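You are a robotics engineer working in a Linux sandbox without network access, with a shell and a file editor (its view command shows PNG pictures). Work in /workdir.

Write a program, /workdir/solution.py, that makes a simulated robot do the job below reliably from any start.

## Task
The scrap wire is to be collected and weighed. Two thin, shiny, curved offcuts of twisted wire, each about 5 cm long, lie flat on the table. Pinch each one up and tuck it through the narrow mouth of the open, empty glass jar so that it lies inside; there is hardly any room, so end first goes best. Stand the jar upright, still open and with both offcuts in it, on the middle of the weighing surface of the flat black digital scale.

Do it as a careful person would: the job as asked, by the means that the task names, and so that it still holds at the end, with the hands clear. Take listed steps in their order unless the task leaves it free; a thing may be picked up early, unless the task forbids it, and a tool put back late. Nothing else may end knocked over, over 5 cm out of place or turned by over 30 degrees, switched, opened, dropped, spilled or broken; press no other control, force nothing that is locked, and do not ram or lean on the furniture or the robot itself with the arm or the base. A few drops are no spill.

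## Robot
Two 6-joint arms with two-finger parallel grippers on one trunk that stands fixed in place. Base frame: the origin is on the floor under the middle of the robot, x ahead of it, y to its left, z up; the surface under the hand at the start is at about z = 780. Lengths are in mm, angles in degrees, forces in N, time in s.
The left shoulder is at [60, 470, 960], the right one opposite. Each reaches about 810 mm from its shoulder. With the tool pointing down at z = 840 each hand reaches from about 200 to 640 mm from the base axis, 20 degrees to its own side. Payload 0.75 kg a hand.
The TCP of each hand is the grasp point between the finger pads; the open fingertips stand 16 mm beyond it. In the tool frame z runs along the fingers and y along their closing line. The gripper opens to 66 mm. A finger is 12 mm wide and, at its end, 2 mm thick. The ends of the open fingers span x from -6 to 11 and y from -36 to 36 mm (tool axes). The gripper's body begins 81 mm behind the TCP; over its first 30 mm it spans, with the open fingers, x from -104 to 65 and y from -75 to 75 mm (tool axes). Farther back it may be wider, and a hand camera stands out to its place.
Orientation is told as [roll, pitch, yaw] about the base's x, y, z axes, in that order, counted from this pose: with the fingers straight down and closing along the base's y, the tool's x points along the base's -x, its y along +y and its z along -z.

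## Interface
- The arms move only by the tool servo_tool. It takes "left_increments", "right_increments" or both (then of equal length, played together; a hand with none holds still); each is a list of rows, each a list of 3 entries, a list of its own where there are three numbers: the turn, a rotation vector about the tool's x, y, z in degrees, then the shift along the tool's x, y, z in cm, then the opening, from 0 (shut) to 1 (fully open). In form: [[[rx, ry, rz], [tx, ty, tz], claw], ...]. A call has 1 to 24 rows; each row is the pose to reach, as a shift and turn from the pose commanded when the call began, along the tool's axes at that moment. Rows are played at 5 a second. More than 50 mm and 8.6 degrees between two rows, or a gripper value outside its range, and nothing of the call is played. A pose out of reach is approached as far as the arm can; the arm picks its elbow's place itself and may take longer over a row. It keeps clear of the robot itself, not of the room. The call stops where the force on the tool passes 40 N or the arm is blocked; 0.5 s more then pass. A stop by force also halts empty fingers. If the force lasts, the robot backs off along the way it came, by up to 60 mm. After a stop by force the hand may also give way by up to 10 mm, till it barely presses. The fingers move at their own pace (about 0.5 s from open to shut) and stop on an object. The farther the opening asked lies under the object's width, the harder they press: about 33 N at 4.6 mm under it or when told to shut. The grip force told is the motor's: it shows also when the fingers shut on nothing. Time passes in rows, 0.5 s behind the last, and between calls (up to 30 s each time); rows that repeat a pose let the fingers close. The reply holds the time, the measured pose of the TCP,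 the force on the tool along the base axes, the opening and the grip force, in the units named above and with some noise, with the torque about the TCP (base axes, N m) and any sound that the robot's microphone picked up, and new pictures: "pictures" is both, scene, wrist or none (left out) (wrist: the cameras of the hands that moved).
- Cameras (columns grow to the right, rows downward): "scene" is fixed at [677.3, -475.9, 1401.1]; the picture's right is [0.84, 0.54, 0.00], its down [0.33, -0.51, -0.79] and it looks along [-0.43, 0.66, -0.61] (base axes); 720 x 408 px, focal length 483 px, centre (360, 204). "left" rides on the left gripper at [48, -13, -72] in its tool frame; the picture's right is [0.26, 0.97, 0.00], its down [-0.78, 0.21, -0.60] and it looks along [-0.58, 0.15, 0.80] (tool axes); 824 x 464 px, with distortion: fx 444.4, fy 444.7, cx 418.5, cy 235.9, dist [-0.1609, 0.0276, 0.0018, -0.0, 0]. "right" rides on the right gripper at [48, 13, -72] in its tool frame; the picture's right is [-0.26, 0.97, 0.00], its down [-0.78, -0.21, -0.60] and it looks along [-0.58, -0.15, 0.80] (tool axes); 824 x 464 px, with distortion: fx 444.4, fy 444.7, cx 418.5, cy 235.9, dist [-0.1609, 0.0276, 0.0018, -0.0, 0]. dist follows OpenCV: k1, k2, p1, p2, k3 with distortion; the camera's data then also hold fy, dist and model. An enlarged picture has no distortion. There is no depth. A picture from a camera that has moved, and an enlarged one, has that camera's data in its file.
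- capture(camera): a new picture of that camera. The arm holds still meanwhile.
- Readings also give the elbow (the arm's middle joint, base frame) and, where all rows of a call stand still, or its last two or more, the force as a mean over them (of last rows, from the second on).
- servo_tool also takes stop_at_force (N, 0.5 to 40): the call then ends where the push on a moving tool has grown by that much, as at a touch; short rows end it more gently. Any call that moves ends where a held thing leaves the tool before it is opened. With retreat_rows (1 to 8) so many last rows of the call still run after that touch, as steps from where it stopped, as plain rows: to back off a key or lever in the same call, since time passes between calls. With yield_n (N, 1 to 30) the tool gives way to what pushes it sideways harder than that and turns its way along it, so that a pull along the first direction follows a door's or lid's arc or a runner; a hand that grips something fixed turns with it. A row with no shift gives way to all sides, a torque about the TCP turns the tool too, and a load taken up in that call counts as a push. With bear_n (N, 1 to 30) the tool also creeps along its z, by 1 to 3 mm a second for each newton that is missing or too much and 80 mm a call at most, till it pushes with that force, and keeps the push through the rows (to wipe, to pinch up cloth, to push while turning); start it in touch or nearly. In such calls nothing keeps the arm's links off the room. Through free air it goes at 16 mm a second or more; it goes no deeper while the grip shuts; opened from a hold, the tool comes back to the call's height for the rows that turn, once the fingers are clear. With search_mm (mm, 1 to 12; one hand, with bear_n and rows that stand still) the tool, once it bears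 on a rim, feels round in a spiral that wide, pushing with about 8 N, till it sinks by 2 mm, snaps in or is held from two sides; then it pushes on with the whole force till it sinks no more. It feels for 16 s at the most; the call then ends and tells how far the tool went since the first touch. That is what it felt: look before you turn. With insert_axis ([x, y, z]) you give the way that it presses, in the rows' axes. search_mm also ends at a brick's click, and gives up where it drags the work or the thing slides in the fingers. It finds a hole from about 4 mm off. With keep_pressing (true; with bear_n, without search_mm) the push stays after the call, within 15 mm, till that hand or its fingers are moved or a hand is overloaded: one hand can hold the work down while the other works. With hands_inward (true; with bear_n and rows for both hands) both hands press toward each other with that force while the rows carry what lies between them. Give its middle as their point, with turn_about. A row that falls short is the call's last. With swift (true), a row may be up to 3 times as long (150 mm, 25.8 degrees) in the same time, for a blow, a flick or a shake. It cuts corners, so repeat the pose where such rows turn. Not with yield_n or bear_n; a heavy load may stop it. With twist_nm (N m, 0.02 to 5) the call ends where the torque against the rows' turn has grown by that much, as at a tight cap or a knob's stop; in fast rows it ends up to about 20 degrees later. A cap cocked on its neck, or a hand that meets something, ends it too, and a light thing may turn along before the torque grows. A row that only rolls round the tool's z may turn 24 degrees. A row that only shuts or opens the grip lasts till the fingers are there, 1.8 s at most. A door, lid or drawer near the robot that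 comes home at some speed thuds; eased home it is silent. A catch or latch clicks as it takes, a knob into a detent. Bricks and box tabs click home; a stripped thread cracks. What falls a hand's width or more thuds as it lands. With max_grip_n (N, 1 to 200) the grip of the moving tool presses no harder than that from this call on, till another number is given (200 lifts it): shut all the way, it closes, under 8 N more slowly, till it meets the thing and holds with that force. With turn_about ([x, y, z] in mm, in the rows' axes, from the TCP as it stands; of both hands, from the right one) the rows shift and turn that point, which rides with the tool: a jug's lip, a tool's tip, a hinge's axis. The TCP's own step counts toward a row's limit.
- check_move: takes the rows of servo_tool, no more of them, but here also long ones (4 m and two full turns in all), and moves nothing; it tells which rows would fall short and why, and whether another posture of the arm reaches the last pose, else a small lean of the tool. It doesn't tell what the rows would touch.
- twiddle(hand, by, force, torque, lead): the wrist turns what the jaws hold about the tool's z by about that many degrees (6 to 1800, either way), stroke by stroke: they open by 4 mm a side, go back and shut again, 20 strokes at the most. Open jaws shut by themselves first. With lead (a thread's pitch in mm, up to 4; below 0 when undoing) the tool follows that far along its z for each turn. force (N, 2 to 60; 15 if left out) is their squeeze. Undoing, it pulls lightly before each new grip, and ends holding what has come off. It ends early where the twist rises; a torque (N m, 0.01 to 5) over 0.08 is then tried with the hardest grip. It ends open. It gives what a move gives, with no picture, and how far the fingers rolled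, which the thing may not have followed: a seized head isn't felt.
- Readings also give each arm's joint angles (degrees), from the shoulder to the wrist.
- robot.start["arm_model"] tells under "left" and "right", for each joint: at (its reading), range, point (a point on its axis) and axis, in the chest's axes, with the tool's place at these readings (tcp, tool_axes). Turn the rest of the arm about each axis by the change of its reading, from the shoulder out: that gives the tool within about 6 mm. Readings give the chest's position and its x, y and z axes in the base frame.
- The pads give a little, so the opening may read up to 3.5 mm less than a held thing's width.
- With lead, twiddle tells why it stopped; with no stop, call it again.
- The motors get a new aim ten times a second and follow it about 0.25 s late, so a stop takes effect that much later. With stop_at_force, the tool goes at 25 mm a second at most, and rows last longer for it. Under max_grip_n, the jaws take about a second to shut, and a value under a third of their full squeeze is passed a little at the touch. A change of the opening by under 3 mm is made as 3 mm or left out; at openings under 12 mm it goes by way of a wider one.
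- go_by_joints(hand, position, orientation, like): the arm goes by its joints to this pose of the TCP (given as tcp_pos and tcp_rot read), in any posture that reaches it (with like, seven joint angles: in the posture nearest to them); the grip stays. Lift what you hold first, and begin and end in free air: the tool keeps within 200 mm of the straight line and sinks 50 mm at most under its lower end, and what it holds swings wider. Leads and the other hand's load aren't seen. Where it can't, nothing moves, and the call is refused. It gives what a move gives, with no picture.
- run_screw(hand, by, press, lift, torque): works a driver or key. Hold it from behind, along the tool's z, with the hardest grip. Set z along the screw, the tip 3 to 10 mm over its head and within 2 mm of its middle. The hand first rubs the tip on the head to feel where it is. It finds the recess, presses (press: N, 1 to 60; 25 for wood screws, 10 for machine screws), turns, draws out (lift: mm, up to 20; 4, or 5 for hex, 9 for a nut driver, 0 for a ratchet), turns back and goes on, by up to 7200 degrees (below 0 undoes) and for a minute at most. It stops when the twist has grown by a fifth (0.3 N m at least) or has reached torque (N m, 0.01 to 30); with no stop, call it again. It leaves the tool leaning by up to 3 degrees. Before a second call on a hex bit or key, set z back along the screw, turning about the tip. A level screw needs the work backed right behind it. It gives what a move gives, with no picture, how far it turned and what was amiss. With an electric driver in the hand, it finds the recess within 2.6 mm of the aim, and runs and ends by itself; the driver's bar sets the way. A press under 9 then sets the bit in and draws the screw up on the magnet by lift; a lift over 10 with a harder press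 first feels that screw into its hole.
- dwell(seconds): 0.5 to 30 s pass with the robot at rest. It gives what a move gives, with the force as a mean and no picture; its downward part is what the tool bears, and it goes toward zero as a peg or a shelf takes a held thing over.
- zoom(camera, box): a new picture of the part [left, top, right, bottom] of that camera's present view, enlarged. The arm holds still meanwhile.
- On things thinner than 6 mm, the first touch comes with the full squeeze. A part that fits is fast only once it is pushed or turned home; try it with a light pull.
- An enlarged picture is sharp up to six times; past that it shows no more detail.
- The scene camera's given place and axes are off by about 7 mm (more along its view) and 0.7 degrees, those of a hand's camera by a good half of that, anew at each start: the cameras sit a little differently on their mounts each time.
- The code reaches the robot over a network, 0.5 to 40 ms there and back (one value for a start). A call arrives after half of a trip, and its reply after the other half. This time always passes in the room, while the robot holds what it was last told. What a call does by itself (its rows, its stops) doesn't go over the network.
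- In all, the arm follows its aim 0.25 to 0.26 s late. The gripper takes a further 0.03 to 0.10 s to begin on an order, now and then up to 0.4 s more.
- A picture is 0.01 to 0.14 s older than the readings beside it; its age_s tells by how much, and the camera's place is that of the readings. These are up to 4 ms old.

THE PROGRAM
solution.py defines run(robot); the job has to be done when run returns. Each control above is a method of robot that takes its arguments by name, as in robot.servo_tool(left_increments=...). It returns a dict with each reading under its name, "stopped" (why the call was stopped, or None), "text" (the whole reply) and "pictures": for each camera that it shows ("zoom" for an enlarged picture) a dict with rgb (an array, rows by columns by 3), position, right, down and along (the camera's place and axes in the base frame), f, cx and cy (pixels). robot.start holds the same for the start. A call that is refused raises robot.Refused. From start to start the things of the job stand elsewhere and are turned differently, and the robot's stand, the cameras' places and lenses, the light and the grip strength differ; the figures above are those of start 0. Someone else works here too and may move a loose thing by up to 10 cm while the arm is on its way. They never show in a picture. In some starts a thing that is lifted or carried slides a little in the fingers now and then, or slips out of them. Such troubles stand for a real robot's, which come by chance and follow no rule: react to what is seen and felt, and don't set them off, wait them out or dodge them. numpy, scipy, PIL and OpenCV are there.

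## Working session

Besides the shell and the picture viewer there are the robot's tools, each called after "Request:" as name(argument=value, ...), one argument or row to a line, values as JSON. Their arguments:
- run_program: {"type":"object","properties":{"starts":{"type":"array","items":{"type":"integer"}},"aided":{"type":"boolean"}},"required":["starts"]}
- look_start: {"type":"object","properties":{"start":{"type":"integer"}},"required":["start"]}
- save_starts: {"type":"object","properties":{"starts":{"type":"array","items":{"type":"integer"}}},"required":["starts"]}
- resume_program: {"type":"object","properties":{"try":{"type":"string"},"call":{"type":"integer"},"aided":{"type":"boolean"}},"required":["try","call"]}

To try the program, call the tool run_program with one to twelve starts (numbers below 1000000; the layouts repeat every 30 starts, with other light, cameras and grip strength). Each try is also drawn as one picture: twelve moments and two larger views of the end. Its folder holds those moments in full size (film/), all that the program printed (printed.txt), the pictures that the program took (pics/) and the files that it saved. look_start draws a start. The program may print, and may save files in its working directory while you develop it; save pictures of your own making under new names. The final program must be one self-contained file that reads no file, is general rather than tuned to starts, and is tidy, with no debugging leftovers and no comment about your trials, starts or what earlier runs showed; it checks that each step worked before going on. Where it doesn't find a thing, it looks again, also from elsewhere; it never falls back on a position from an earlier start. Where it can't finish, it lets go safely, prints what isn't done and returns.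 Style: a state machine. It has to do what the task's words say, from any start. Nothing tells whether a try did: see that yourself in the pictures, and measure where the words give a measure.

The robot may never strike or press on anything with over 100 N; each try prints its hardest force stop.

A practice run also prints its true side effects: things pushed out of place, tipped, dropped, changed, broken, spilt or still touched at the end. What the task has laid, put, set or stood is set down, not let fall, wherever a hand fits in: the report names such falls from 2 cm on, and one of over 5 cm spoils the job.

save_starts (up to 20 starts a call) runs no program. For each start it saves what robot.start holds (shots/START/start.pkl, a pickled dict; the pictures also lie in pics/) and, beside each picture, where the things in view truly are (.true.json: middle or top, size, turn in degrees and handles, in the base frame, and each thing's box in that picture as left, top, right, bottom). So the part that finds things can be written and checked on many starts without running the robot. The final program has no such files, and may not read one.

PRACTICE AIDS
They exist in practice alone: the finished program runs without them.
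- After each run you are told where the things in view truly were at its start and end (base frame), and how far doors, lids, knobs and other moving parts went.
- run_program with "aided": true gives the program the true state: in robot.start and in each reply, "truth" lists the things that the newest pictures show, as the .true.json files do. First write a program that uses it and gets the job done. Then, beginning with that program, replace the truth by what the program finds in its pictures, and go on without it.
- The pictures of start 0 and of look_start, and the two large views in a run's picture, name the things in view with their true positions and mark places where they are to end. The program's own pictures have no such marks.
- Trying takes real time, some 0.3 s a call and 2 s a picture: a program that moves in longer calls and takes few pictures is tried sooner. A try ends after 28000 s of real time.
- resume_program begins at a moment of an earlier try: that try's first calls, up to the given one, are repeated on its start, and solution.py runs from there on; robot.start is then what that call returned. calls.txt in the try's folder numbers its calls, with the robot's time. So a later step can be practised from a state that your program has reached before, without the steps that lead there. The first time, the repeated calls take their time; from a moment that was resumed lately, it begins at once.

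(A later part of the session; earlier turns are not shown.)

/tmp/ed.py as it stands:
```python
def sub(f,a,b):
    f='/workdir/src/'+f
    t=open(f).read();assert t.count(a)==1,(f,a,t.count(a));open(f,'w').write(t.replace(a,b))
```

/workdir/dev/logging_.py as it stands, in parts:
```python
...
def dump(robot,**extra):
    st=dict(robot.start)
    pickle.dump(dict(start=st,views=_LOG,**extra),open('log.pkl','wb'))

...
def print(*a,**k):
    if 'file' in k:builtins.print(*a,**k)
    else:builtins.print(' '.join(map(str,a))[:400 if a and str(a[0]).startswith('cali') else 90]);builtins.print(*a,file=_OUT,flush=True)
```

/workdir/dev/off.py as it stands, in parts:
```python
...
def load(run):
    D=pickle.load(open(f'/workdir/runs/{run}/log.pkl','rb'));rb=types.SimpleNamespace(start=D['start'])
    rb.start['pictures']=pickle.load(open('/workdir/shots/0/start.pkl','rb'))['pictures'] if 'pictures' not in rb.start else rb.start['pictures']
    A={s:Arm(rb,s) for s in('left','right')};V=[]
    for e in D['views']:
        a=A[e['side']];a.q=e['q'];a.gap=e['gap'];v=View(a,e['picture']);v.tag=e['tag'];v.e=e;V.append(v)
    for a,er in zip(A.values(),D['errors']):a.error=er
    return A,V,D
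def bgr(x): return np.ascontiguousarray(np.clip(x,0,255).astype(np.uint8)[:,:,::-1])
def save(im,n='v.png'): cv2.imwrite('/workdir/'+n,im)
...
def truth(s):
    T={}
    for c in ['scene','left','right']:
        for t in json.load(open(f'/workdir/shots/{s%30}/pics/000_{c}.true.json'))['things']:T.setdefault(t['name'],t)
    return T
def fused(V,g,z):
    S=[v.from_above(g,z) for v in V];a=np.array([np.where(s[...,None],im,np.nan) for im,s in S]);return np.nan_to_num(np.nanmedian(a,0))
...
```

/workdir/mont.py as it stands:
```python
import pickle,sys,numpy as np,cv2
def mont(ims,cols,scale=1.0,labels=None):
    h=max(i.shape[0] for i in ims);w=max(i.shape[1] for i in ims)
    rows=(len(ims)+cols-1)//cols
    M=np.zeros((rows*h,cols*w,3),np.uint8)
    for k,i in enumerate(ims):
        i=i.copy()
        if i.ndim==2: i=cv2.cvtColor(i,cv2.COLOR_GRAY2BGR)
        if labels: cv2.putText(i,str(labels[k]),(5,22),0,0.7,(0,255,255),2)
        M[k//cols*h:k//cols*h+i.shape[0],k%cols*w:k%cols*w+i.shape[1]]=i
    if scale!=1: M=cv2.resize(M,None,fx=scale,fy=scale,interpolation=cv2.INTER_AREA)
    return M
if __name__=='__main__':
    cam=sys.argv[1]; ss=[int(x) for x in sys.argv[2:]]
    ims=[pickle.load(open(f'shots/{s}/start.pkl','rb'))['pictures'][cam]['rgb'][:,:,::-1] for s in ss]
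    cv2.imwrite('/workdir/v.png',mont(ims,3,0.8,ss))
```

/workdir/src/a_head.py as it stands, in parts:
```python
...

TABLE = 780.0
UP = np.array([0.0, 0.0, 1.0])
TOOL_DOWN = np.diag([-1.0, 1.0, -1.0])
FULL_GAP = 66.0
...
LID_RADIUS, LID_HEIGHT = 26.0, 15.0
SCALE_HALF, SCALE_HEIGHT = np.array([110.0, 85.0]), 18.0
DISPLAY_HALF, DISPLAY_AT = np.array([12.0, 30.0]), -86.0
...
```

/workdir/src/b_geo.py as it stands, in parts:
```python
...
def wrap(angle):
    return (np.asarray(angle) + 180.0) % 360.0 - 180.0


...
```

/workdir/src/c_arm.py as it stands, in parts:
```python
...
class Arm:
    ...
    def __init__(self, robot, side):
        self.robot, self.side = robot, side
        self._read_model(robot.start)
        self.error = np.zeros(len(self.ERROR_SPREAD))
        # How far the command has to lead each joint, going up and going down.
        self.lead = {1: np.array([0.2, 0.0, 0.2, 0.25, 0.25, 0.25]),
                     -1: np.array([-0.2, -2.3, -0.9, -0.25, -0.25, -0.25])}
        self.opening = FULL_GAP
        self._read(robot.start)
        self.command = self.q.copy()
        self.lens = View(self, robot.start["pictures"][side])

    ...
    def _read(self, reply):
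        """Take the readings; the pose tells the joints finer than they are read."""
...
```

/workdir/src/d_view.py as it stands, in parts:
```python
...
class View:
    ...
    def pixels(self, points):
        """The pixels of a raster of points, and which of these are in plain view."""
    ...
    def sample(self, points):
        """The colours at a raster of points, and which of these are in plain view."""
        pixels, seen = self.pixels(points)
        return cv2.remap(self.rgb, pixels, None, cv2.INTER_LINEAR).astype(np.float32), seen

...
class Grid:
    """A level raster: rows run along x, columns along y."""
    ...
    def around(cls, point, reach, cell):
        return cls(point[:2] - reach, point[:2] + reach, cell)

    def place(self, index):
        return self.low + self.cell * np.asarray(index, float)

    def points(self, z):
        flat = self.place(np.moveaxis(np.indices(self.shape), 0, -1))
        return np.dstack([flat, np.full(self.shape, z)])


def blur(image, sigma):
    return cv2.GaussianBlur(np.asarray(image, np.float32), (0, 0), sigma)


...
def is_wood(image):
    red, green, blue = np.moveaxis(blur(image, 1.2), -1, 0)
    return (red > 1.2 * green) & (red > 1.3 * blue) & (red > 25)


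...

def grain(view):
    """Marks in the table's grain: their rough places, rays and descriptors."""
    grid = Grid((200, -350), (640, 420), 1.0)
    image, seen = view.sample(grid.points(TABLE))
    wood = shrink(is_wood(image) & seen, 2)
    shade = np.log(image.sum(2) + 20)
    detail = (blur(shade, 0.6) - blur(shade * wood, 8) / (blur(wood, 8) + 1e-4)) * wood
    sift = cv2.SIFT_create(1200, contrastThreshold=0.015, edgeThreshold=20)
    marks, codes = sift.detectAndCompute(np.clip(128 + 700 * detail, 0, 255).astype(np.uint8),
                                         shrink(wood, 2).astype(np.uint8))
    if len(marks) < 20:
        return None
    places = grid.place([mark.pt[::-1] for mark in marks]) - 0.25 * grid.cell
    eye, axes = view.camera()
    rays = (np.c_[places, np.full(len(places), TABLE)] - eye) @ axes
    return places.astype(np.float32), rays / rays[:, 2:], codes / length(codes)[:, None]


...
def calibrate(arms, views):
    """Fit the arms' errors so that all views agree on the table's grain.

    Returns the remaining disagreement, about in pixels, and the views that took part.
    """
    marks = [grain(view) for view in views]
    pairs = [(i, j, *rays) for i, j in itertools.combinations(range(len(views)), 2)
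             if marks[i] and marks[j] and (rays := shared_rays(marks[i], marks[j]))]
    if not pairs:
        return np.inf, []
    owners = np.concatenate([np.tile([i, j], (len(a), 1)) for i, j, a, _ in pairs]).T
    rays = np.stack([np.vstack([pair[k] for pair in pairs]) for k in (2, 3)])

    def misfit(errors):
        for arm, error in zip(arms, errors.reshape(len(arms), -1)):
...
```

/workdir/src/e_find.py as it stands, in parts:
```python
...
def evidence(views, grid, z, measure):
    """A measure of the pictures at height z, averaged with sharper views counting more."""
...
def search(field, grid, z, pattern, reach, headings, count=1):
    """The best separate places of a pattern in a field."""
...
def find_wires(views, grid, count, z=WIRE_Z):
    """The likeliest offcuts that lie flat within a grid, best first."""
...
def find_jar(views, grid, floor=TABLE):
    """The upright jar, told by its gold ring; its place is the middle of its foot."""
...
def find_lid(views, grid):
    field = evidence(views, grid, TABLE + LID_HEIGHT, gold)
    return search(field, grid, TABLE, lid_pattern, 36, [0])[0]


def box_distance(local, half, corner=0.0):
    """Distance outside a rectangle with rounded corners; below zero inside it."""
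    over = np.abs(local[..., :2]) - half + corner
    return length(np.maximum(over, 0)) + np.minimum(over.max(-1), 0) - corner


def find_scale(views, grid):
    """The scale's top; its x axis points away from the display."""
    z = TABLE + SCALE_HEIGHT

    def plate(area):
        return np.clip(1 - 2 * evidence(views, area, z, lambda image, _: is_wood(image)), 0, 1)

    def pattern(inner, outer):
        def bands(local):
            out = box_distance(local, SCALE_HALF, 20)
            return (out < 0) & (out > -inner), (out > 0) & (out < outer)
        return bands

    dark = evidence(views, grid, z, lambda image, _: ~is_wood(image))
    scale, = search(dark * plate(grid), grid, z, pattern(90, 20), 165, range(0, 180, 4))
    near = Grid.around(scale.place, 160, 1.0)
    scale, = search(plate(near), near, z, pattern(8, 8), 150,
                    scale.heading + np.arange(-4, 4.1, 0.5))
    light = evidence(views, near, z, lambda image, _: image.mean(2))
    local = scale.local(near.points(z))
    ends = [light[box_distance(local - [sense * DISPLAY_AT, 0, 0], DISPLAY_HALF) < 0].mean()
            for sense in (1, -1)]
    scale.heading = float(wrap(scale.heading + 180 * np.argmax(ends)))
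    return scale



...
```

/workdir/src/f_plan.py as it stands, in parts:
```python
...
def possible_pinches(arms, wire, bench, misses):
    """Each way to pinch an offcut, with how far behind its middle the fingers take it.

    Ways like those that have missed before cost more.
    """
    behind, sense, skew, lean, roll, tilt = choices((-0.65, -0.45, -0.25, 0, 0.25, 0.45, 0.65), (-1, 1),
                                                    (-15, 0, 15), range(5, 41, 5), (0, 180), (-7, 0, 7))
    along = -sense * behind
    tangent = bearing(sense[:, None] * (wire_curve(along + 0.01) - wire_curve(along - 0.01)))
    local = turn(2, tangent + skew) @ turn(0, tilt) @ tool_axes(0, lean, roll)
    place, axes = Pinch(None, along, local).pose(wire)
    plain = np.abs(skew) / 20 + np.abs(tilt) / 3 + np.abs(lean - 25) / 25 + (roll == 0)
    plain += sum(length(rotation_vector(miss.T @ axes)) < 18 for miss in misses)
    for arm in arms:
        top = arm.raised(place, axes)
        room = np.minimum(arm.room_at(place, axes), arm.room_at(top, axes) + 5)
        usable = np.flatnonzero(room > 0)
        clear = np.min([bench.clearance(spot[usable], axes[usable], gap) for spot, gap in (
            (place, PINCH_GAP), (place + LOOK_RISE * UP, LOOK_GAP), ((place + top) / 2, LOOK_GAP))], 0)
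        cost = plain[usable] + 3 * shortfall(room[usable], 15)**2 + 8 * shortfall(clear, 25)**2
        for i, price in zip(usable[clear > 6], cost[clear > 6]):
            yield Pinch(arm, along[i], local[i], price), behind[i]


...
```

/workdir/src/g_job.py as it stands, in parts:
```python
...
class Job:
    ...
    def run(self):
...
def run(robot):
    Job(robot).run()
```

View /workdir/v.png

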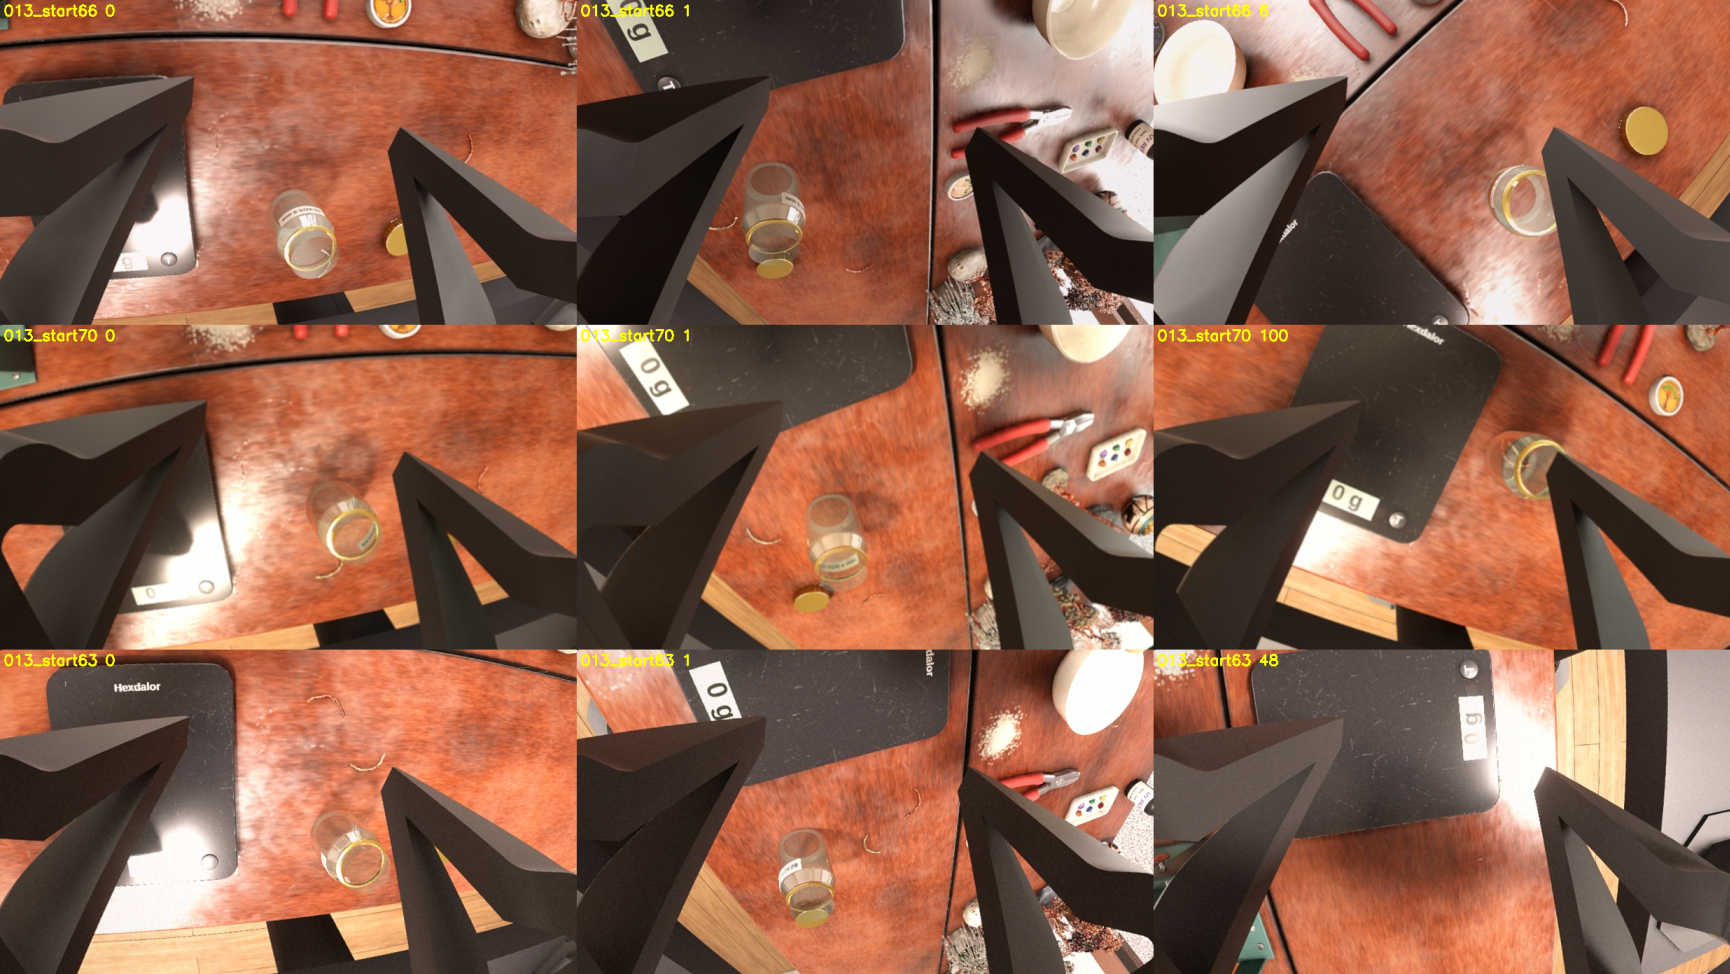

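```bash
cd /workdir && cat > /tmp/x.py <<'E'
exec(open('/workdir/dev/off.py').read())
rows=[]
def black(image,cell):
    r,g,b=np.moveaxis(blur(image,1.2),-1,0)
    return (np.maximum(r,b)<1.2*g+4)&(r<130)
for r in('013_start66','013_start70','013_start63'):
    A,V,D=load(r);V=V[:14];g=Grid((200,-200),(680,560),1.6)
    n=sum(v.pixels(g.points(798))[1]*1. for v in V)
    rows.append(np.hstack([bgr(fused(V,g,798)),bgr(np.dstack([evidence(V,g,798,lambda im,_:~is_wood(im))*255]*3)),bgr(np.dstack([evidence(V,g,798,black)*255]*3)),bgr(np.dstack([n*40]*3))]))
save(np.vstack(rows))
E
python /tmp/x.py
```

```text
(no output)
```

View /workdir/v.png

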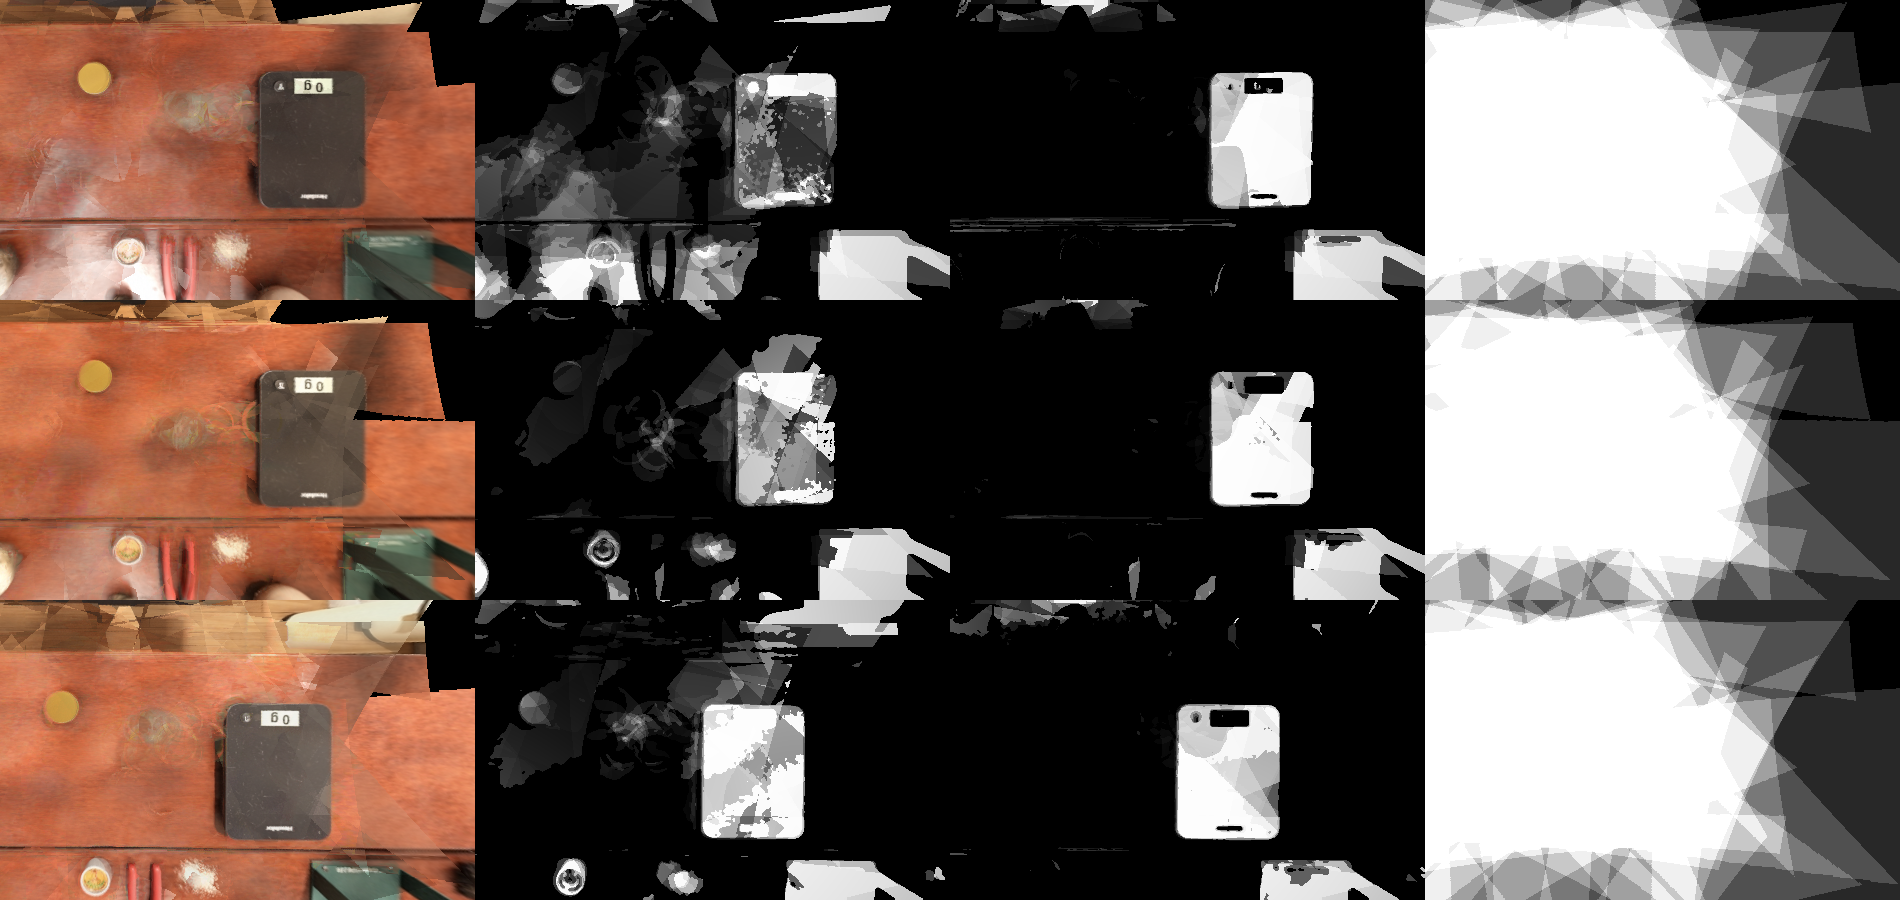

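```bash
cd /workdir && cat > dev/col.py <<'E'
exec(open('/workdir/dev/off.py').read())
seen=set();O=[]
for r in sorted(glob.glob('/workdir/runs/01*')+glob.glob('/workdir/runs/009*')):
    r=r.split('/')[-1];s=int(r.split('start')[1])
    if s in seen or not os.path.exists(f'/workdir/runs/{r}/log.pkl'):continue
    seen.add(s);A,V,D=load(r);T=truth(s);V=V[:14]
    pickle.dump(dict(start=D['start'],views=D['views'][:14],errors=D['errors']),open(f'/tmp/sw_{s}.pkl','wb'))
    for side,vs in(('L',V[:7]),('R',V[7:])):
        def col(c,reach,z):
            g=Grid.around(np.array(c,float),reach,2);x=[im[m] for im,m in(v.sample(g.points(z)) for v in vs) if m.sum()>10]
            return np.median(np.vstack(x),0) if x else np.full(3,np.nan)
        t=col([400,-50,0],150,780);k=col(T['bead scale pan']['top'],50,798);l=col(T['lid of the empty bead jar']['centre'],10,795)
        f=lambda c:np.log(c[[0,2]]/c[1])
        O.append(np.r_[s,t[0],f(t),k[0]/t[0],f(k),f(l)])
O=np.array(O);print(len(seen),'starts; cols: tableR, table r/g b/g, scaleR/tableR, scale r/g b/g, lid r/g b/g')
for n,x in(('raw',O[:,1:]),('rel',np.c_[O[:,5:7]-O[:,2:4],O[:,7:9]-O[:,2:4]])):
    print(n);print(np.nanpercentile(x,[0,10,50,90,100],axis=0).round(2))
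E
python dev/col.py; du -sh runs; df -h /workdir | tail -1
```

```text
22 starts; cols: tableR, table r/g b/g, scaleR/tableR, scale r/g b/g, lid r/g b/g
raw
[[142.     0.38  -0.44   0.25   0.03  -0.18   0.    -0.9 ]
 [157.6    0.46  -0.38   0.33   0.05  -0.12   0.14  -0.81]
 [187.5    0.53  -0.29   0.42   0.09  -0.05   0.18  -0.68]
 [211.1    0.58  -0.23   0.52   0.17  -0.     0.25  -0.58]
 [254.     0.61  -0.2    0.55   0.2    0.07   0.28  -0.32]]
rel
[[-0.48  0.15 -0.44 -0.49]
 [-0.45  0.21 -0.39 -0.46]
 [-0.42  0.24 -0.34 -0.4 ]
 [-0.39  0.28 -0.3  -0.31]
 [-0.29  0.32 -0.23 -0.08]]
3.6G	runs
/dev/vda        252G  5.6G   76G   7% /
```

```bash
cd /workdir && python - <<'E'
exec(open('/tmp/ed.py').read())
sub('a_head.py','''TABLE = 780.0
''','''TABLE = 780.0
TABLE_HUE = np.array([1.70, 1.0, 0.75])  # the wood's red, green and blue in balanced light
''')
sub('c_arm.py','''        self.opening = FULL_GAP
        self._read(robot.start)''','''        self.opening = FULL_GAP
        self.colour_gain = np.ones(3, np.float32)
        self._read(robot.start)''')
sub('d_view.py','''        return cv2.remap(self.rgb, pixels, None, cv2.INTER_LINEAR).astype(np.float32), seen''',
'''        colours = cv2.remap(self.rgb, pixels, None, cv2.INTER_LINEAR)
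        return np.minimum(colours * self.arm.colour_gain, 255), seen''')
sub('d_view.py','''    return (red > 1.2 * green) & (red > 1.3 * blue) & (red > 25)
''','''    return (red > 1.35 * green) & (red > 1.5 * blue) & (red > 25)


def is_black(image):
    red, green, blue = np.moveaxis(blur(image, 1.2), -1, 0)
    return (red < 1.35 * green) & (red > 0.9 * green) & (green < 1.3 * blue + 5) & (red < 140)
''')
sub('d_view.py','''def grain(view):''','''def balance(arm, views):
    """Take the colour cast out of an arm's camera, going by the table's colour."""
    points = Grid((280, -200), (560, 200), 4).points(TABLE)
    samples = [view.sample(points) for view in views if view.arm is arm]
    colours = np.vstack([image[seen] for image, seen in samples]) + 1
    arm.colour_gain *= TABLE_HUE / np.median(colours / colours[:, 1:2], axis=0)


def grain(view):''')
sub('d_view.py','''    marks = [grain(view) for view in views]
''','''    for arm in arms:
        balance(arm, views)
    marks = [grain(view) for view in views]
''')
t=open('/workdir/src/e_find.py').read()
a=t.index('def find_scale')
t=t[:a]+'''def blackness(image, _):
    """Above zero for black and below for wood, which counts more: a slanted view adds the scale's side."""
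    return is_black(image) - 3.0 * is_wood(image)


def scale_pattern(inner, outer):
    def bands(local):
        out = box_distance(local, SCALE_HALF, SCALE_CORNER)
        return (out < 0) & (out > -inner), (out > 0) & (out < outer)
    return bands


def find_scale(views, grid):
    """The scale's top; its x axis points away from the display."""
    z = TABLE + SCALE_HEIGHT
    field = evidence(views, grid, z, blackness).clip(-1, 1) / 2
    scale, = search(field, grid, z, scale_pattern(90, 20), 165, range(0, 180, 4))
    near = Grid.around(scale.place, 160, 1.0)
    field = evidence(views, near, z, blackness).clip(-1, 1) / 2
    scale, = search(field, near, z, scale_pattern(8, 8), 150, scale.heading + np.arange(-4, 4.1, 0.5))
    light = evidence(views, near, z, lambda image, _: image.mean(2))
    local = scale.local(near.points(z))
    ends = [light[box_distance(local - [sense * DISPLAY_AT, 0, 0], DISPLAY_HALF) < 0].mean()
            for sense in (1, -1)]
    scale.heading = float(wrap(scale.heading + 180 * np.argmax(ends)))
    return scale


def scale_fits(views, scale):
    """Whether no table shows within the outline that the scale is thought to have."""
    grid, z = Grid.around(scale.place, 140, 1.0), scale.place[2]
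    out = box_distance(scale.local(grid.points(z)), SCALE_HALF, SCALE_CORNER)
    wood = evidence(views, grid, z, lambda image, _: is_wood(image))
    return wood[(out < -6) & (out > -16)].mean() < 0.05
'''
open('/workdir/src/e_find.py','w').write(t)
sub('a_head.py','SCALE_HALF, SCALE_HEIGHT = np.array([110.0, 85.0]), 18.0','SCALE_HALF, SCALE_CORNER, SCALE_HEIGHT = np.array([110.0, 85.0]), 20.0, 18.0')
t=open('/workdir/dev/off.py').read()
t=t.replace("    return A,V,D\n","    if len(V)>=14:\n        for a in A.values():balance(a,V[:14])\n    return A,V,D\n").replace("D=pickle.load(open(f'/workdir/runs/{run}/log.pkl','rb'))","D=pickle.load(open(run if run[0]=='/' else f'/workdir/runs/{run}/log.pkl','rb'))")
open('/workdir/dev/off.py','w').write(t)
E
cat > dev/t8.py <<'E'
# survey quality on all stored sweeps
exec(open('/workdir/dev/off.py').read())
from multiprocessing import Pool
cv2.setNumThreads(1)
def one(f):
    s=int(f.split('_')[1][:-4]);A,V,D=load(f);T=truth(s)
    for a in A.values():a.error=a.error*0
    mis,used=calibrate(list(A.values()),V)
    table=Grid((220,-380),(660,480),1.5);sc=find_scale(V,Grid((200,-200),(680,560),3));jar=find_jar(V,table);j2=find_jar(V,table,798);lid=find_lid(V,table)
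    W=find_wires(V,Grid((220,-380),(660,320),0.8),4)
    off=(jar.place-T['empty bead jar']['centre']+lid.place-T['lid of the empty bead jar']['centre'])[:2]/2
    e=(sc.place-T['bead scale']['centre'])[:2]-off
    return f"{s:3d} cal {mis:.2f} {len(used)} off {off.round()} scale {sc.score:.2f} err {e.round()} h{sc.heading:.0f} jar {jar.score:.2f}/{j2.score:.2f} lid {lid.score:.2f} wires {[round(w.score,2) for w in W]}"
with Pool(4) as p:print('\n'.join(p.map(one,sorted(glob.glob('/tmp/sw_*.pkl')))))
E
nproc; time python dev/t8.py; cat > /tmp/x.py <<'E'
exec(open('/workdir/dev/off.py').read())
A,V,D=load('/tmp/sw_63.pkl')
for v in V[:7]:print(v.q.round())
E
python /tmp/x.py
```

```text
2
  0 cal 0.20 14 off [2. 0.] scale 0.72 err [-1. -1.] h0 jar 0.57/0.13 lid 0.85 wires [0.63, 0.51, 0.38, 0.3]
  1 cal 0.19 14 off [5. 2.] scale 0.75 err [-1. -0.] h0 jar 0.62/0.08 lid 0.90 wires [0.67, 0.58, 0.36, 0.34]
  2 cal 0.23 14 off [2. 4.] scale 0.65 err [-3.  0.] h0 jar 0.50/0.09 lid 0.78 wires [0.62, 0.52, 0.33, 0.28]
  3 cal 0.22 14 off [ 1. -3.] scale 0.72 err [ 2. -3.] h0 jar 0.62/0.10 lid 0.76 wires [0.62, 0.58, 0.33, 0.31]
 33 cal 0.21 14 off [ 1. -3.] scale 0.76 err [ 2. -2.] h0 jar 0.59/0.08 lid 0.80 wires [0.67, 0.64, 0.36, 0.29]
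 36 cal 0.25 14 off [4. 0.] scale 0.11 err [258. 116.] h4 jar 0.57/0.15 lid 0.91 wires [0.65, 0.57, 0.31, 0.28]
 37 cal 0.19 14 off [ 1. -1.] scale 0.81 err [ 1. -1.] h0 jar 0.66/0.10 lid 0.83 wires [0.66, 0.65, 0.32, 0.3]
 39 cal 0.21 14 off [-6.  2.] scale 0.81 err [-1. -0.] h0 jar 0.61/0.11 lid 0.90 wires [0.6, 0.54, 0.32, 0.22]
 42 cal 0.22 14 off [0. 2.] scale 0.71 err [-1. -2.] h0 jar 0.62/0.09 lid 0.92 wires [0.64, 0.63, 0.31, 0.31]
 45 cal 0.25 14 off [-0.  5.] scale 0.71 err [-3. -1.] h0 jar 0.60/0.11 lid 0.89 wires [0.65, 0.52, 0.37, 0.35]
  5 cal 0.25 14 off [9. 1.] scale 0.68 err [-2.  0.] h0 jar 0.55/0.08 lid 0.88 wires [0.64, 0.59, 0.33, 0.28]
 51 cal 0.18 14 off [2. 1.] scale 0.75 err [-0. -1.] h0 jar 0.62/0.11 lid 0.86 wires [0.66, 0.65, 0.37, 0.3]
 57 cal 0.21 14 off [-2. -5.] scale 0.69 err [ 2. -1.] h0 jar 0.55/0.08 lid 0.85 wires [0.59, 0.55, 0.28, 0.25]
  6 cal 0.33 14 off [4. 1.] scale 0.67 err [-0. -3.] h0 jar 0.57/0.13 lid 0.90 wires [0.66, 0.63, 0.31, 0.31]
 63 cal 0.21 14 off [ 2. -3.] scale 0.81 err [ 2. -2.] h0 jar 0.75/0.11 lid 0.73 wires [0.62, 0.57, 0.31, 0.3]
 66 cal 0.20 14 off [4. 0.] scale 0.64 err [-0. -3.] h0 jar 0.56/0.13 lid 0.90 wires [0.7, 0.62, 0.38, 0.34]
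 70 cal 0.22 14 off [2. 0.] scale 0.70 err [-2. -0.] h0 jar 0.66/0.10 lid 0.89 wires [0.64, 0.52, 0.29, 0.28]
 75 cal 0.23 14 off [-0.  5.] scale 0.74 err [-3. -2.] h0 jar 0.62/0.11 lid 0.91 wires [0.66, 0.59, 0.35, 0.3]
  8 cal 0.20 14 off [-5.  1.] scale 0.79 err [ 0. -1.] h0 jar 0.66/0.16 lid 0.89 wires [0.61, 0.52, 0.33, 0.3]
 81 cal 0.24 14 off [2. 2.] scale 0.64 err [-1. -1.] h0 jar 0.58/0.08 lid 0.90 wires [0.6, 0.59, 0.38, 0.34]
 87 cal 0.23 14 off [-3. -5.] scale 0.75 err [ 2. -1.] h0 jar 0.54/0.10 lid 0.91 wires [0.72, 0.64, 0.4, 0.31]
  9 cal 0.24 14 off [-6.  2.] scale 0.71 err [-1. -1.] h0 jar 0.56/0.09 lid 0.88 wires [0.63, 0.59, 0.28, 0.27]
[  34.   27.   63.   -0.   71. -160.]
[ 26.   8.  97.   0.  61. -90.]
[ 44.   0.  97.  -0.  82. -40.]
[59. 14. 79.  0. 87. 20.]
[49. 17. 78. 25. 81. 36.]
[ 66.  41.  47. -25.  92. 128.]
[ 42.   7.  97.   1.  38. 159.]
real	2m5.475s
user	3m59.461s
sys	0m8.115s
```

```bash
cd /workdir && ls && cat build.sh && wc -l src/*.py && cat src/a_head.py src/b_geo.py src/c_arm.py
```

```text
build.sh
dev
lay.py
lg.sh
mont.py
pics
runs
shots
solution.py
src
start0
v.png
v1.png
#!/bin/bash
cd /workdir
if [ "$1" = final ]; then cat src/*.py > solution.py; else cat src/*.py dev/logging_.py dev/hook.py > solution.py; fi
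python -m py_compile solution.py && rm -rf __pycache__
   51 src/a_head.py
   64 src/b_geo.py
  178 src/c_arm.py
  185 src/d_view.py
  215 src/e_find.py
  252 src/f_plan.py
  378 src/g_job.py
 1323 total
"""Tuck two wire offcuts into the glass jar and stand the jar on the scale.

The arms first learn their own joint and camera errors from the grain of the
table.  A state machine then does the job, looking afresh before every grasp
and release, and checking each step before it goes on.  Lengths are in mm and
angles in degrees; places are in the base frame.
"""
import copy
import itertools
from collections import Counter
from dataclasses import dataclass, replace
from enum import Enum, auto

import cv2
import numpy as np
from scipy.spatial.transform import Rotation

TABLE = 780.0
TABLE_HUE = np.array([1.70, 1.0, 0.75])  # the wood's red, green and blue in balanced light
UP = np.array([0.0, 0.0, 1.0])
TOOL_DOWN = np.diag([-1.0, 1.0, -1.0])
FULL_GAP = 66.0
TIP = np.array([3.5, 0.0, 16.0])        # middle of the fingertips, tool frame

# Corners of one finger in the tool frame, with y counted outward from its pad.
FINGER = np.array([[x, y, z] for z, xs, ys in ((16, (-2, 9), (0, 2)), (-34, (-22, 22), (3, 25)),
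                                              (-50, (-29, 31), (4, 27)), (-74, (-22, 22), (6, 27)))
                   for x in xs for y in ys], float)

# The rail, the camera and the motor side of the gripper's body: x, y and z ranges.
BODY_BOXES = [((-26, 26), (-75, 75), (-74, -112)), ((30, 68), (-34, 34), (-70, -112)),
              ((-42, -30), (-32, 32), (-84, -130)), ((-112, -50), (-32, 32), (-94, -130))]
STAND_X, STAND_Z = 205.0, 840.0         # front edge and top of the robot's own stand
TRAVEL_Z = TABLE + 155                  # the TCP passes over the jar at this height
LOOK_GAP, PINCH_GAP, RELEASE_GAP = 34.0, 18.0, 12.0
LOOK_RISE = 14.0                        # the last look at an offcut is from this far over the pinch
RIM_MARGIN = 5.0                        # kept between the fingers and the jar's rim

WIRE_HALF, WIRE_BOW = 22.0, 14.0        # half chord and bow of an offcut
WIRE_Z = TABLE + 1.5
JAR_RADIUS, JAR_HEIGHT = 31.0, 93.0
MOUTH_RADIUS = 22.0
RING_RADIUS, RING_HEIGHT = 24.25, 78.0  # the gold ring at the foot of the jar's neck
LID_RADIUS, LID_HEIGHT = 26.0, 15.0
SCALE_HALF, SCALE_CORNER, SCALE_HEIGHT = np.array([110.0, 85.0]), 20.0, 18.0
DISPLAY_HALF, DISPLAY_AT = np.array([12.0, 30.0]), -86.0
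PAN_AT = 18.0                           # middle of the surface that the display leaves free

# The least scores at which a thing counts as seen.
JAR_SURE, SCALE_SURE, WIRE_SURE, WIRE_MAYBE, INSIDE_SURE = 0.30, 0.30, 0.42, 0.22, 0.45


# ---------------------------------------------------------------- geometry

def turn(axis, angle):
    """Rotation matrices about the x (0), y (1) or z (2) axis."""
    angle = np.radians(np.asarray(angle, float))
    i, j = (axis + 1) % 3, (axis + 2) % 3
    m = np.zeros(angle.shape + (3, 3))
    m[..., axis, axis] = 1
    m[..., i, i] = m[..., j, j] = np.cos(angle)
    m[..., j, i] = np.sin(angle)
    m[..., i, j] = -np.sin(angle)
    return m


def rotation(vector):
    return Rotation.from_rotvec(vector, degrees=True).as_matrix()


def rotation_vector(matrix):
    return Rotation.from_matrix(matrix).as_rotvec(degrees=True)


def inverse(matrix):
    return np.swapaxes(matrix, -1, -2)


def apply(matrix, vector):
    return np.einsum("...ij,...j->...i", matrix, vector)


def tool_axes(heading, lean, roll=0.0):
    """Fingers that lean from straight down towards a heading, then rolled."""
    return turn(2, heading) @ turn(1, -np.asarray(lean)) @ TOOL_DOWN @ turn(2, roll)


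def wrap(angle):
    return (np.asarray(angle) + 180.0) % 360.0 - 180.0


def bearing(vector):
    return np.degrees(np.arctan2(vector[..., 1], vector[..., 0]))


def unit(heading):
    return turn(2, heading)[..., 0]


def length(vector):
    return np.linalg.norm(vector, axis=-1)


def at_height(point, z):
    return np.array([point[0], point[1], z], float)


def placed(points, place, axes):
    """Tool points in the base frame, for one pose or many."""
    return np.asarray(place)[..., None, :] + points @ inverse(axes)


def choices(*ranges):
    """All combinations of some values, one flat array for each range."""
    return [part.ravel() for part in np.meshgrid(*(np.array(r, float) for r in ranges))]

# -------------------------------------------------------------------- arms

class Blocked(Exception):
    """A move was stopped, or its goal can't be reached."""


class Arm:
    """One arm, steered in joint space with its friction and errors made up for."""

    JOINTS = [0, 1, 3, 4, 5, 6]
    PARK = np.array([0.0, -10.0, 95.0, 0.0, 90.0, 0.0])
    # Expected size of the errors: joint zeros, camera shift and turn, base shift and tilt.
    ERROR_SPREAD = np.r_[2, 2, 2, 5, 3, 4, [4] * 3, [0.4] * 3, [6] * 3, [0.4] * 2]

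    def __init__(self, robot, side):
        self.robot, self.side = robot, side
        self._read_model(robot.start)
        self.error = np.zeros(len(self.ERROR_SPREAD))
        # How far the command has to lead each joint, going up and going down.
        self.lead = {1: np.array([0.2, 0.0, 0.2, 0.25, 0.25, 0.25]),
                     -1: np.array([-0.2, -2.3, -0.9, -0.25, -0.25, -0.25])}
        self.opening = FULL_GAP
        self.colour_gain = np.ones(3, np.float32)
        self._read(robot.start)
        self.command = self.q.copy()
        self.lens = View(self, robot.start["pictures"][side])

    def _read_model(self, start):
        model = start["arm_model"][self.side]
        points = np.array(model["point"])[self.JOINTS]
        axes = np.array(model["axis"])[self.JOINTS]
        self.limits = np.array(model["range"])[self.JOINTS]
        self.shoulder = points[1] + start["chest position"]
        spin = np.sign(axes[0, 2])
        self.signs = np.array([spin, 1, 1, spin, 1, spin])
        at = np.array(model["at"])[self.JOINTS] * self.signs
        self.upper = (turn(2, at[0]) @ turn(1, at[1])).T @ (points[2] - points[1]) * [1, 0, 1]
        self.forearm = length(points[4] - points[2])
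        self.hand = length(model["tcp"] - points[4])

    def _read(self, reply):
        """Take the readings; the pose tells the joints finer than they are read."""
        told = np.array(reply[self.side + "_joint angles"])[self.JOINTS]
        roll, pitch, yaw = reply[self.side + "_tcp_rot"]
        axes = turn(2, yaw) @ turn(1, pitch) @ turn(0, roll) @ TOOL_DOWN
        finer = self.read_joints(np.array(reply[self.side + "_tcp_pos"]), axes)
        self.q = finer if np.abs(finer - told).max() < 0.5 else told
        self.gap = reply[self.side + "_finger_gap"]

    # Kinematics.  "Read" poses are the motors' idea; the others are corrected.

    def read_pose(self, q):
        a = np.moveaxis(np.asarray(q) * self.signs, -1, 0)
        upper = turn(2, a[0]) @ turn(1, a[1])
        fore = upper @ turn(1, a[2])
        axes = fore @ turn(2, a[3]) @ turn(1, a[4]) @ turn(2, a[5])
        return (self.shoulder + upper @ self.upper + self.forearm * fore[..., 2]
                + self.hand * axes[..., 2]), axes

    def read_joints(self, place, axes):
        """Joints for a read pose, elbow up and wrist bent down; NaN out of reach."""
        wrist = place - self.hand * axes[..., 2] - self.shoulder
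        span, upper = length(wrist), length(self.upper)
        crook = np.degrees(np.arctan2(self.upper[0], self.upper[2]))
        with np.errstate(invalid="ignore"):
            rise = np.degrees(np.arccos((span**2 + upper**2 - self.forearm**2) / (2 * span * upper)))
            bend = np.degrees(np.arccos((span**2 - upper**2 - self.forearm**2) / (2 * self.forearm * upper)))
        yaw = bearing(wrist)
        lift = np.degrees(np.arccos(wrist[..., 2] / span)) - rise - crook
        rest = inverse(turn(2, yaw) @ turn(1, lift + bend + crook)) @ axes
        return np.stack([yaw, lift, bend + crook, bearing(rest[..., :, 2]),
                         np.degrees(np.arccos(np.clip(rest[..., 2, 2], -1, 1))),
                         bearing(rest[..., 2, :] * [-1, 1, 1])], -1) * self.signs

    def pose(self, q=None, error=None):
        """True place and axes of the TCP."""
        error = self.error if error is None else error
        place, axes = self.read_pose((self.q if q is None else q) + error[:6])
        tilt = rotation(np.r_[error[15:17], 0])
        return (place - self.shoulder) @ tilt.T + self.shoulder + error[12:15], tilt @ axes

    def joints(self, place, axes):
        """Joint readings at which the TCP truly has this pose."""
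        tilt = rotation(np.r_[self.error[15:17], 0])
        place = (place - self.shoulder - self.error[12:15]) @ tilt + self.shoulder
        return self.read_joints(place, tilt.T @ axes) - self.error[:6]

    def room(self, q):
        """Degrees left to the nearest limit, stretched elbow or straight wrist."""
        low = np.maximum(self.limits[:, 0] + 3, [-120, -60, 30, -100, 12, -180])
        high = np.minimum(self.limits[:, 1] - 3, [120, 90, 150, 100, 180, 180])
        return np.nan_to_num(np.minimum(q - low, high - q).min(-1), nan=-99.0)

    def heading_to(self, point):
        return bearing(point - self.shoulder)

    def room_at(self, place, axes):
        return self.room(self.joints(place, axes))

    def raised(self, place, axes, z=TRAVEL_Z):
        """The TCP's place straight up at height z, drawn in where the arm is too short."""
        place = place + np.maximum(z - place[..., 2:], 0) * UP
        wrist = place - self.hand * axes[..., 2] - self.shoulder
        reach = np.sqrt((length(self.upper) + self.forearm - 24)**2 - wrist[..., 2]**2)
        return place - np.maximum(length(wrist[..., :2]) - reach, 0)[..., None] * unit(bearing(wrist))

    # Motion.

    def sync(self):
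        """Tell the pose outright, so that the command is known again."""
        place, axes = self.read_pose(self.q)
        angles = Rotation.from_matrix(axes @ TOOL_DOWN).as_euler("xyz", degrees=True)
        self.command = self.q.copy()
        self._read(self.robot.go_by_joints(hand=self.side, position=place.tolist(),
                                           orientation=angles.tolist(),
                                           like=np.insert(self.q, 2, 0.0).tolist()))

    def _play(self, commands, **options):
        for first in range(0, len(commands), 24):
            part = np.array(commands[first:first + 24])
            origin, frame = self.read_pose(self.command)
            places, axes = self.read_pose(part)
            rows = [[spin.tolist(), shift.tolist(), self.opening / FULL_GAP] for spin, shift
                    in zip(rotation_vector(frame.T @ axes), (places - origin) @ frame / 10)]
            reply = self.robot.servo_tool(**{self.side + "_increments": rows}, **options)
            self._read(reply)
            self.command = part[-1]
            if reply["stopped"] or "out of reach" in reply["text"]:
                self.command = self.q.copy()
                raise Blocked(reply["stopped"] or "out of reach")

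    def _fill(self, start, end, step):
        """Commands from start to end, at most step mm and 8 degrees apart."""
        places, axes = self.read_pose(np.linspace(start, end, 41))
        spins = length(rotation_vector(inverse(axes[:-1]) @ axes[1:]))
        rows = 40 * max(length(np.diff(places, axis=0)).max() / step, spins.max() / 8)
        return list(np.linspace(start, end, int(rows) + 2)[1:])

    def follow(self, path, step=35.0, learn=True):
        """Go through joint postures, each joint's command leading it by its friction."""
        path = np.clip(path, self.limits[:, 0] + 1, self.limits[:, 1] - 1)
        commands, command, before = [], self.command, self.q
        far = np.abs(path[-1] - self.q) > 1.5
        for q in path:
            way = np.where(np.abs(q - before) > 0.1, np.sign(q - before), 0)
            aim = np.where(way == 0, command, q + np.where(way > 0, self.lead[1], self.lead[-1]))
            commands += self._fill(command, aim, step)
            command, before = aim, np.where(way == 0, before, q)
        self._play(commands + commands[-1:])
        if learn:
            for sense, lead in self.lead.items():
                lead += np.where((way == sense) & far, np.clip(0.6 * (path[-1] - self.q), -0.3, 0.3), 0)

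    def slide(self, place, axes=None, step=15.0, within=None, learn=True):
        """Go in a straight line to a true pose of the TCP."""
        here, now = self.pose()
        spin = rotation_vector(now.T @ (now if axes is None else axes))
        share = np.linspace(0, 1, int(length(place - here) / step) + 2)[1:, None]
        path = self.joints(here + share * (place - here), now @ rotation(share * spin))
        if self.room(path).min() < -6:
            raise Blocked("out of reach")
        self.follow(path, 45.0, learn)
        for _ in range(3):
            if within and length((self.pose()[0] - place)[:2]) > within:
                self.follow([path[-1]])

    def grip(self, opening, press=0.0):
        """Move the fingers, the joints keeping only a share of their present push."""
        ease = self.q + (self.lead[1] + self.lead[-1]) / 2
        hold = ease + press * (self.command - ease)
        self._play(self._fill(self.command, hold, 30))
        self.opening = opening
        self._play([hold] * 4)

    def look(self):
        return View(self, self.robot.capture(camera=self.side)["pictures"][self.side])
```

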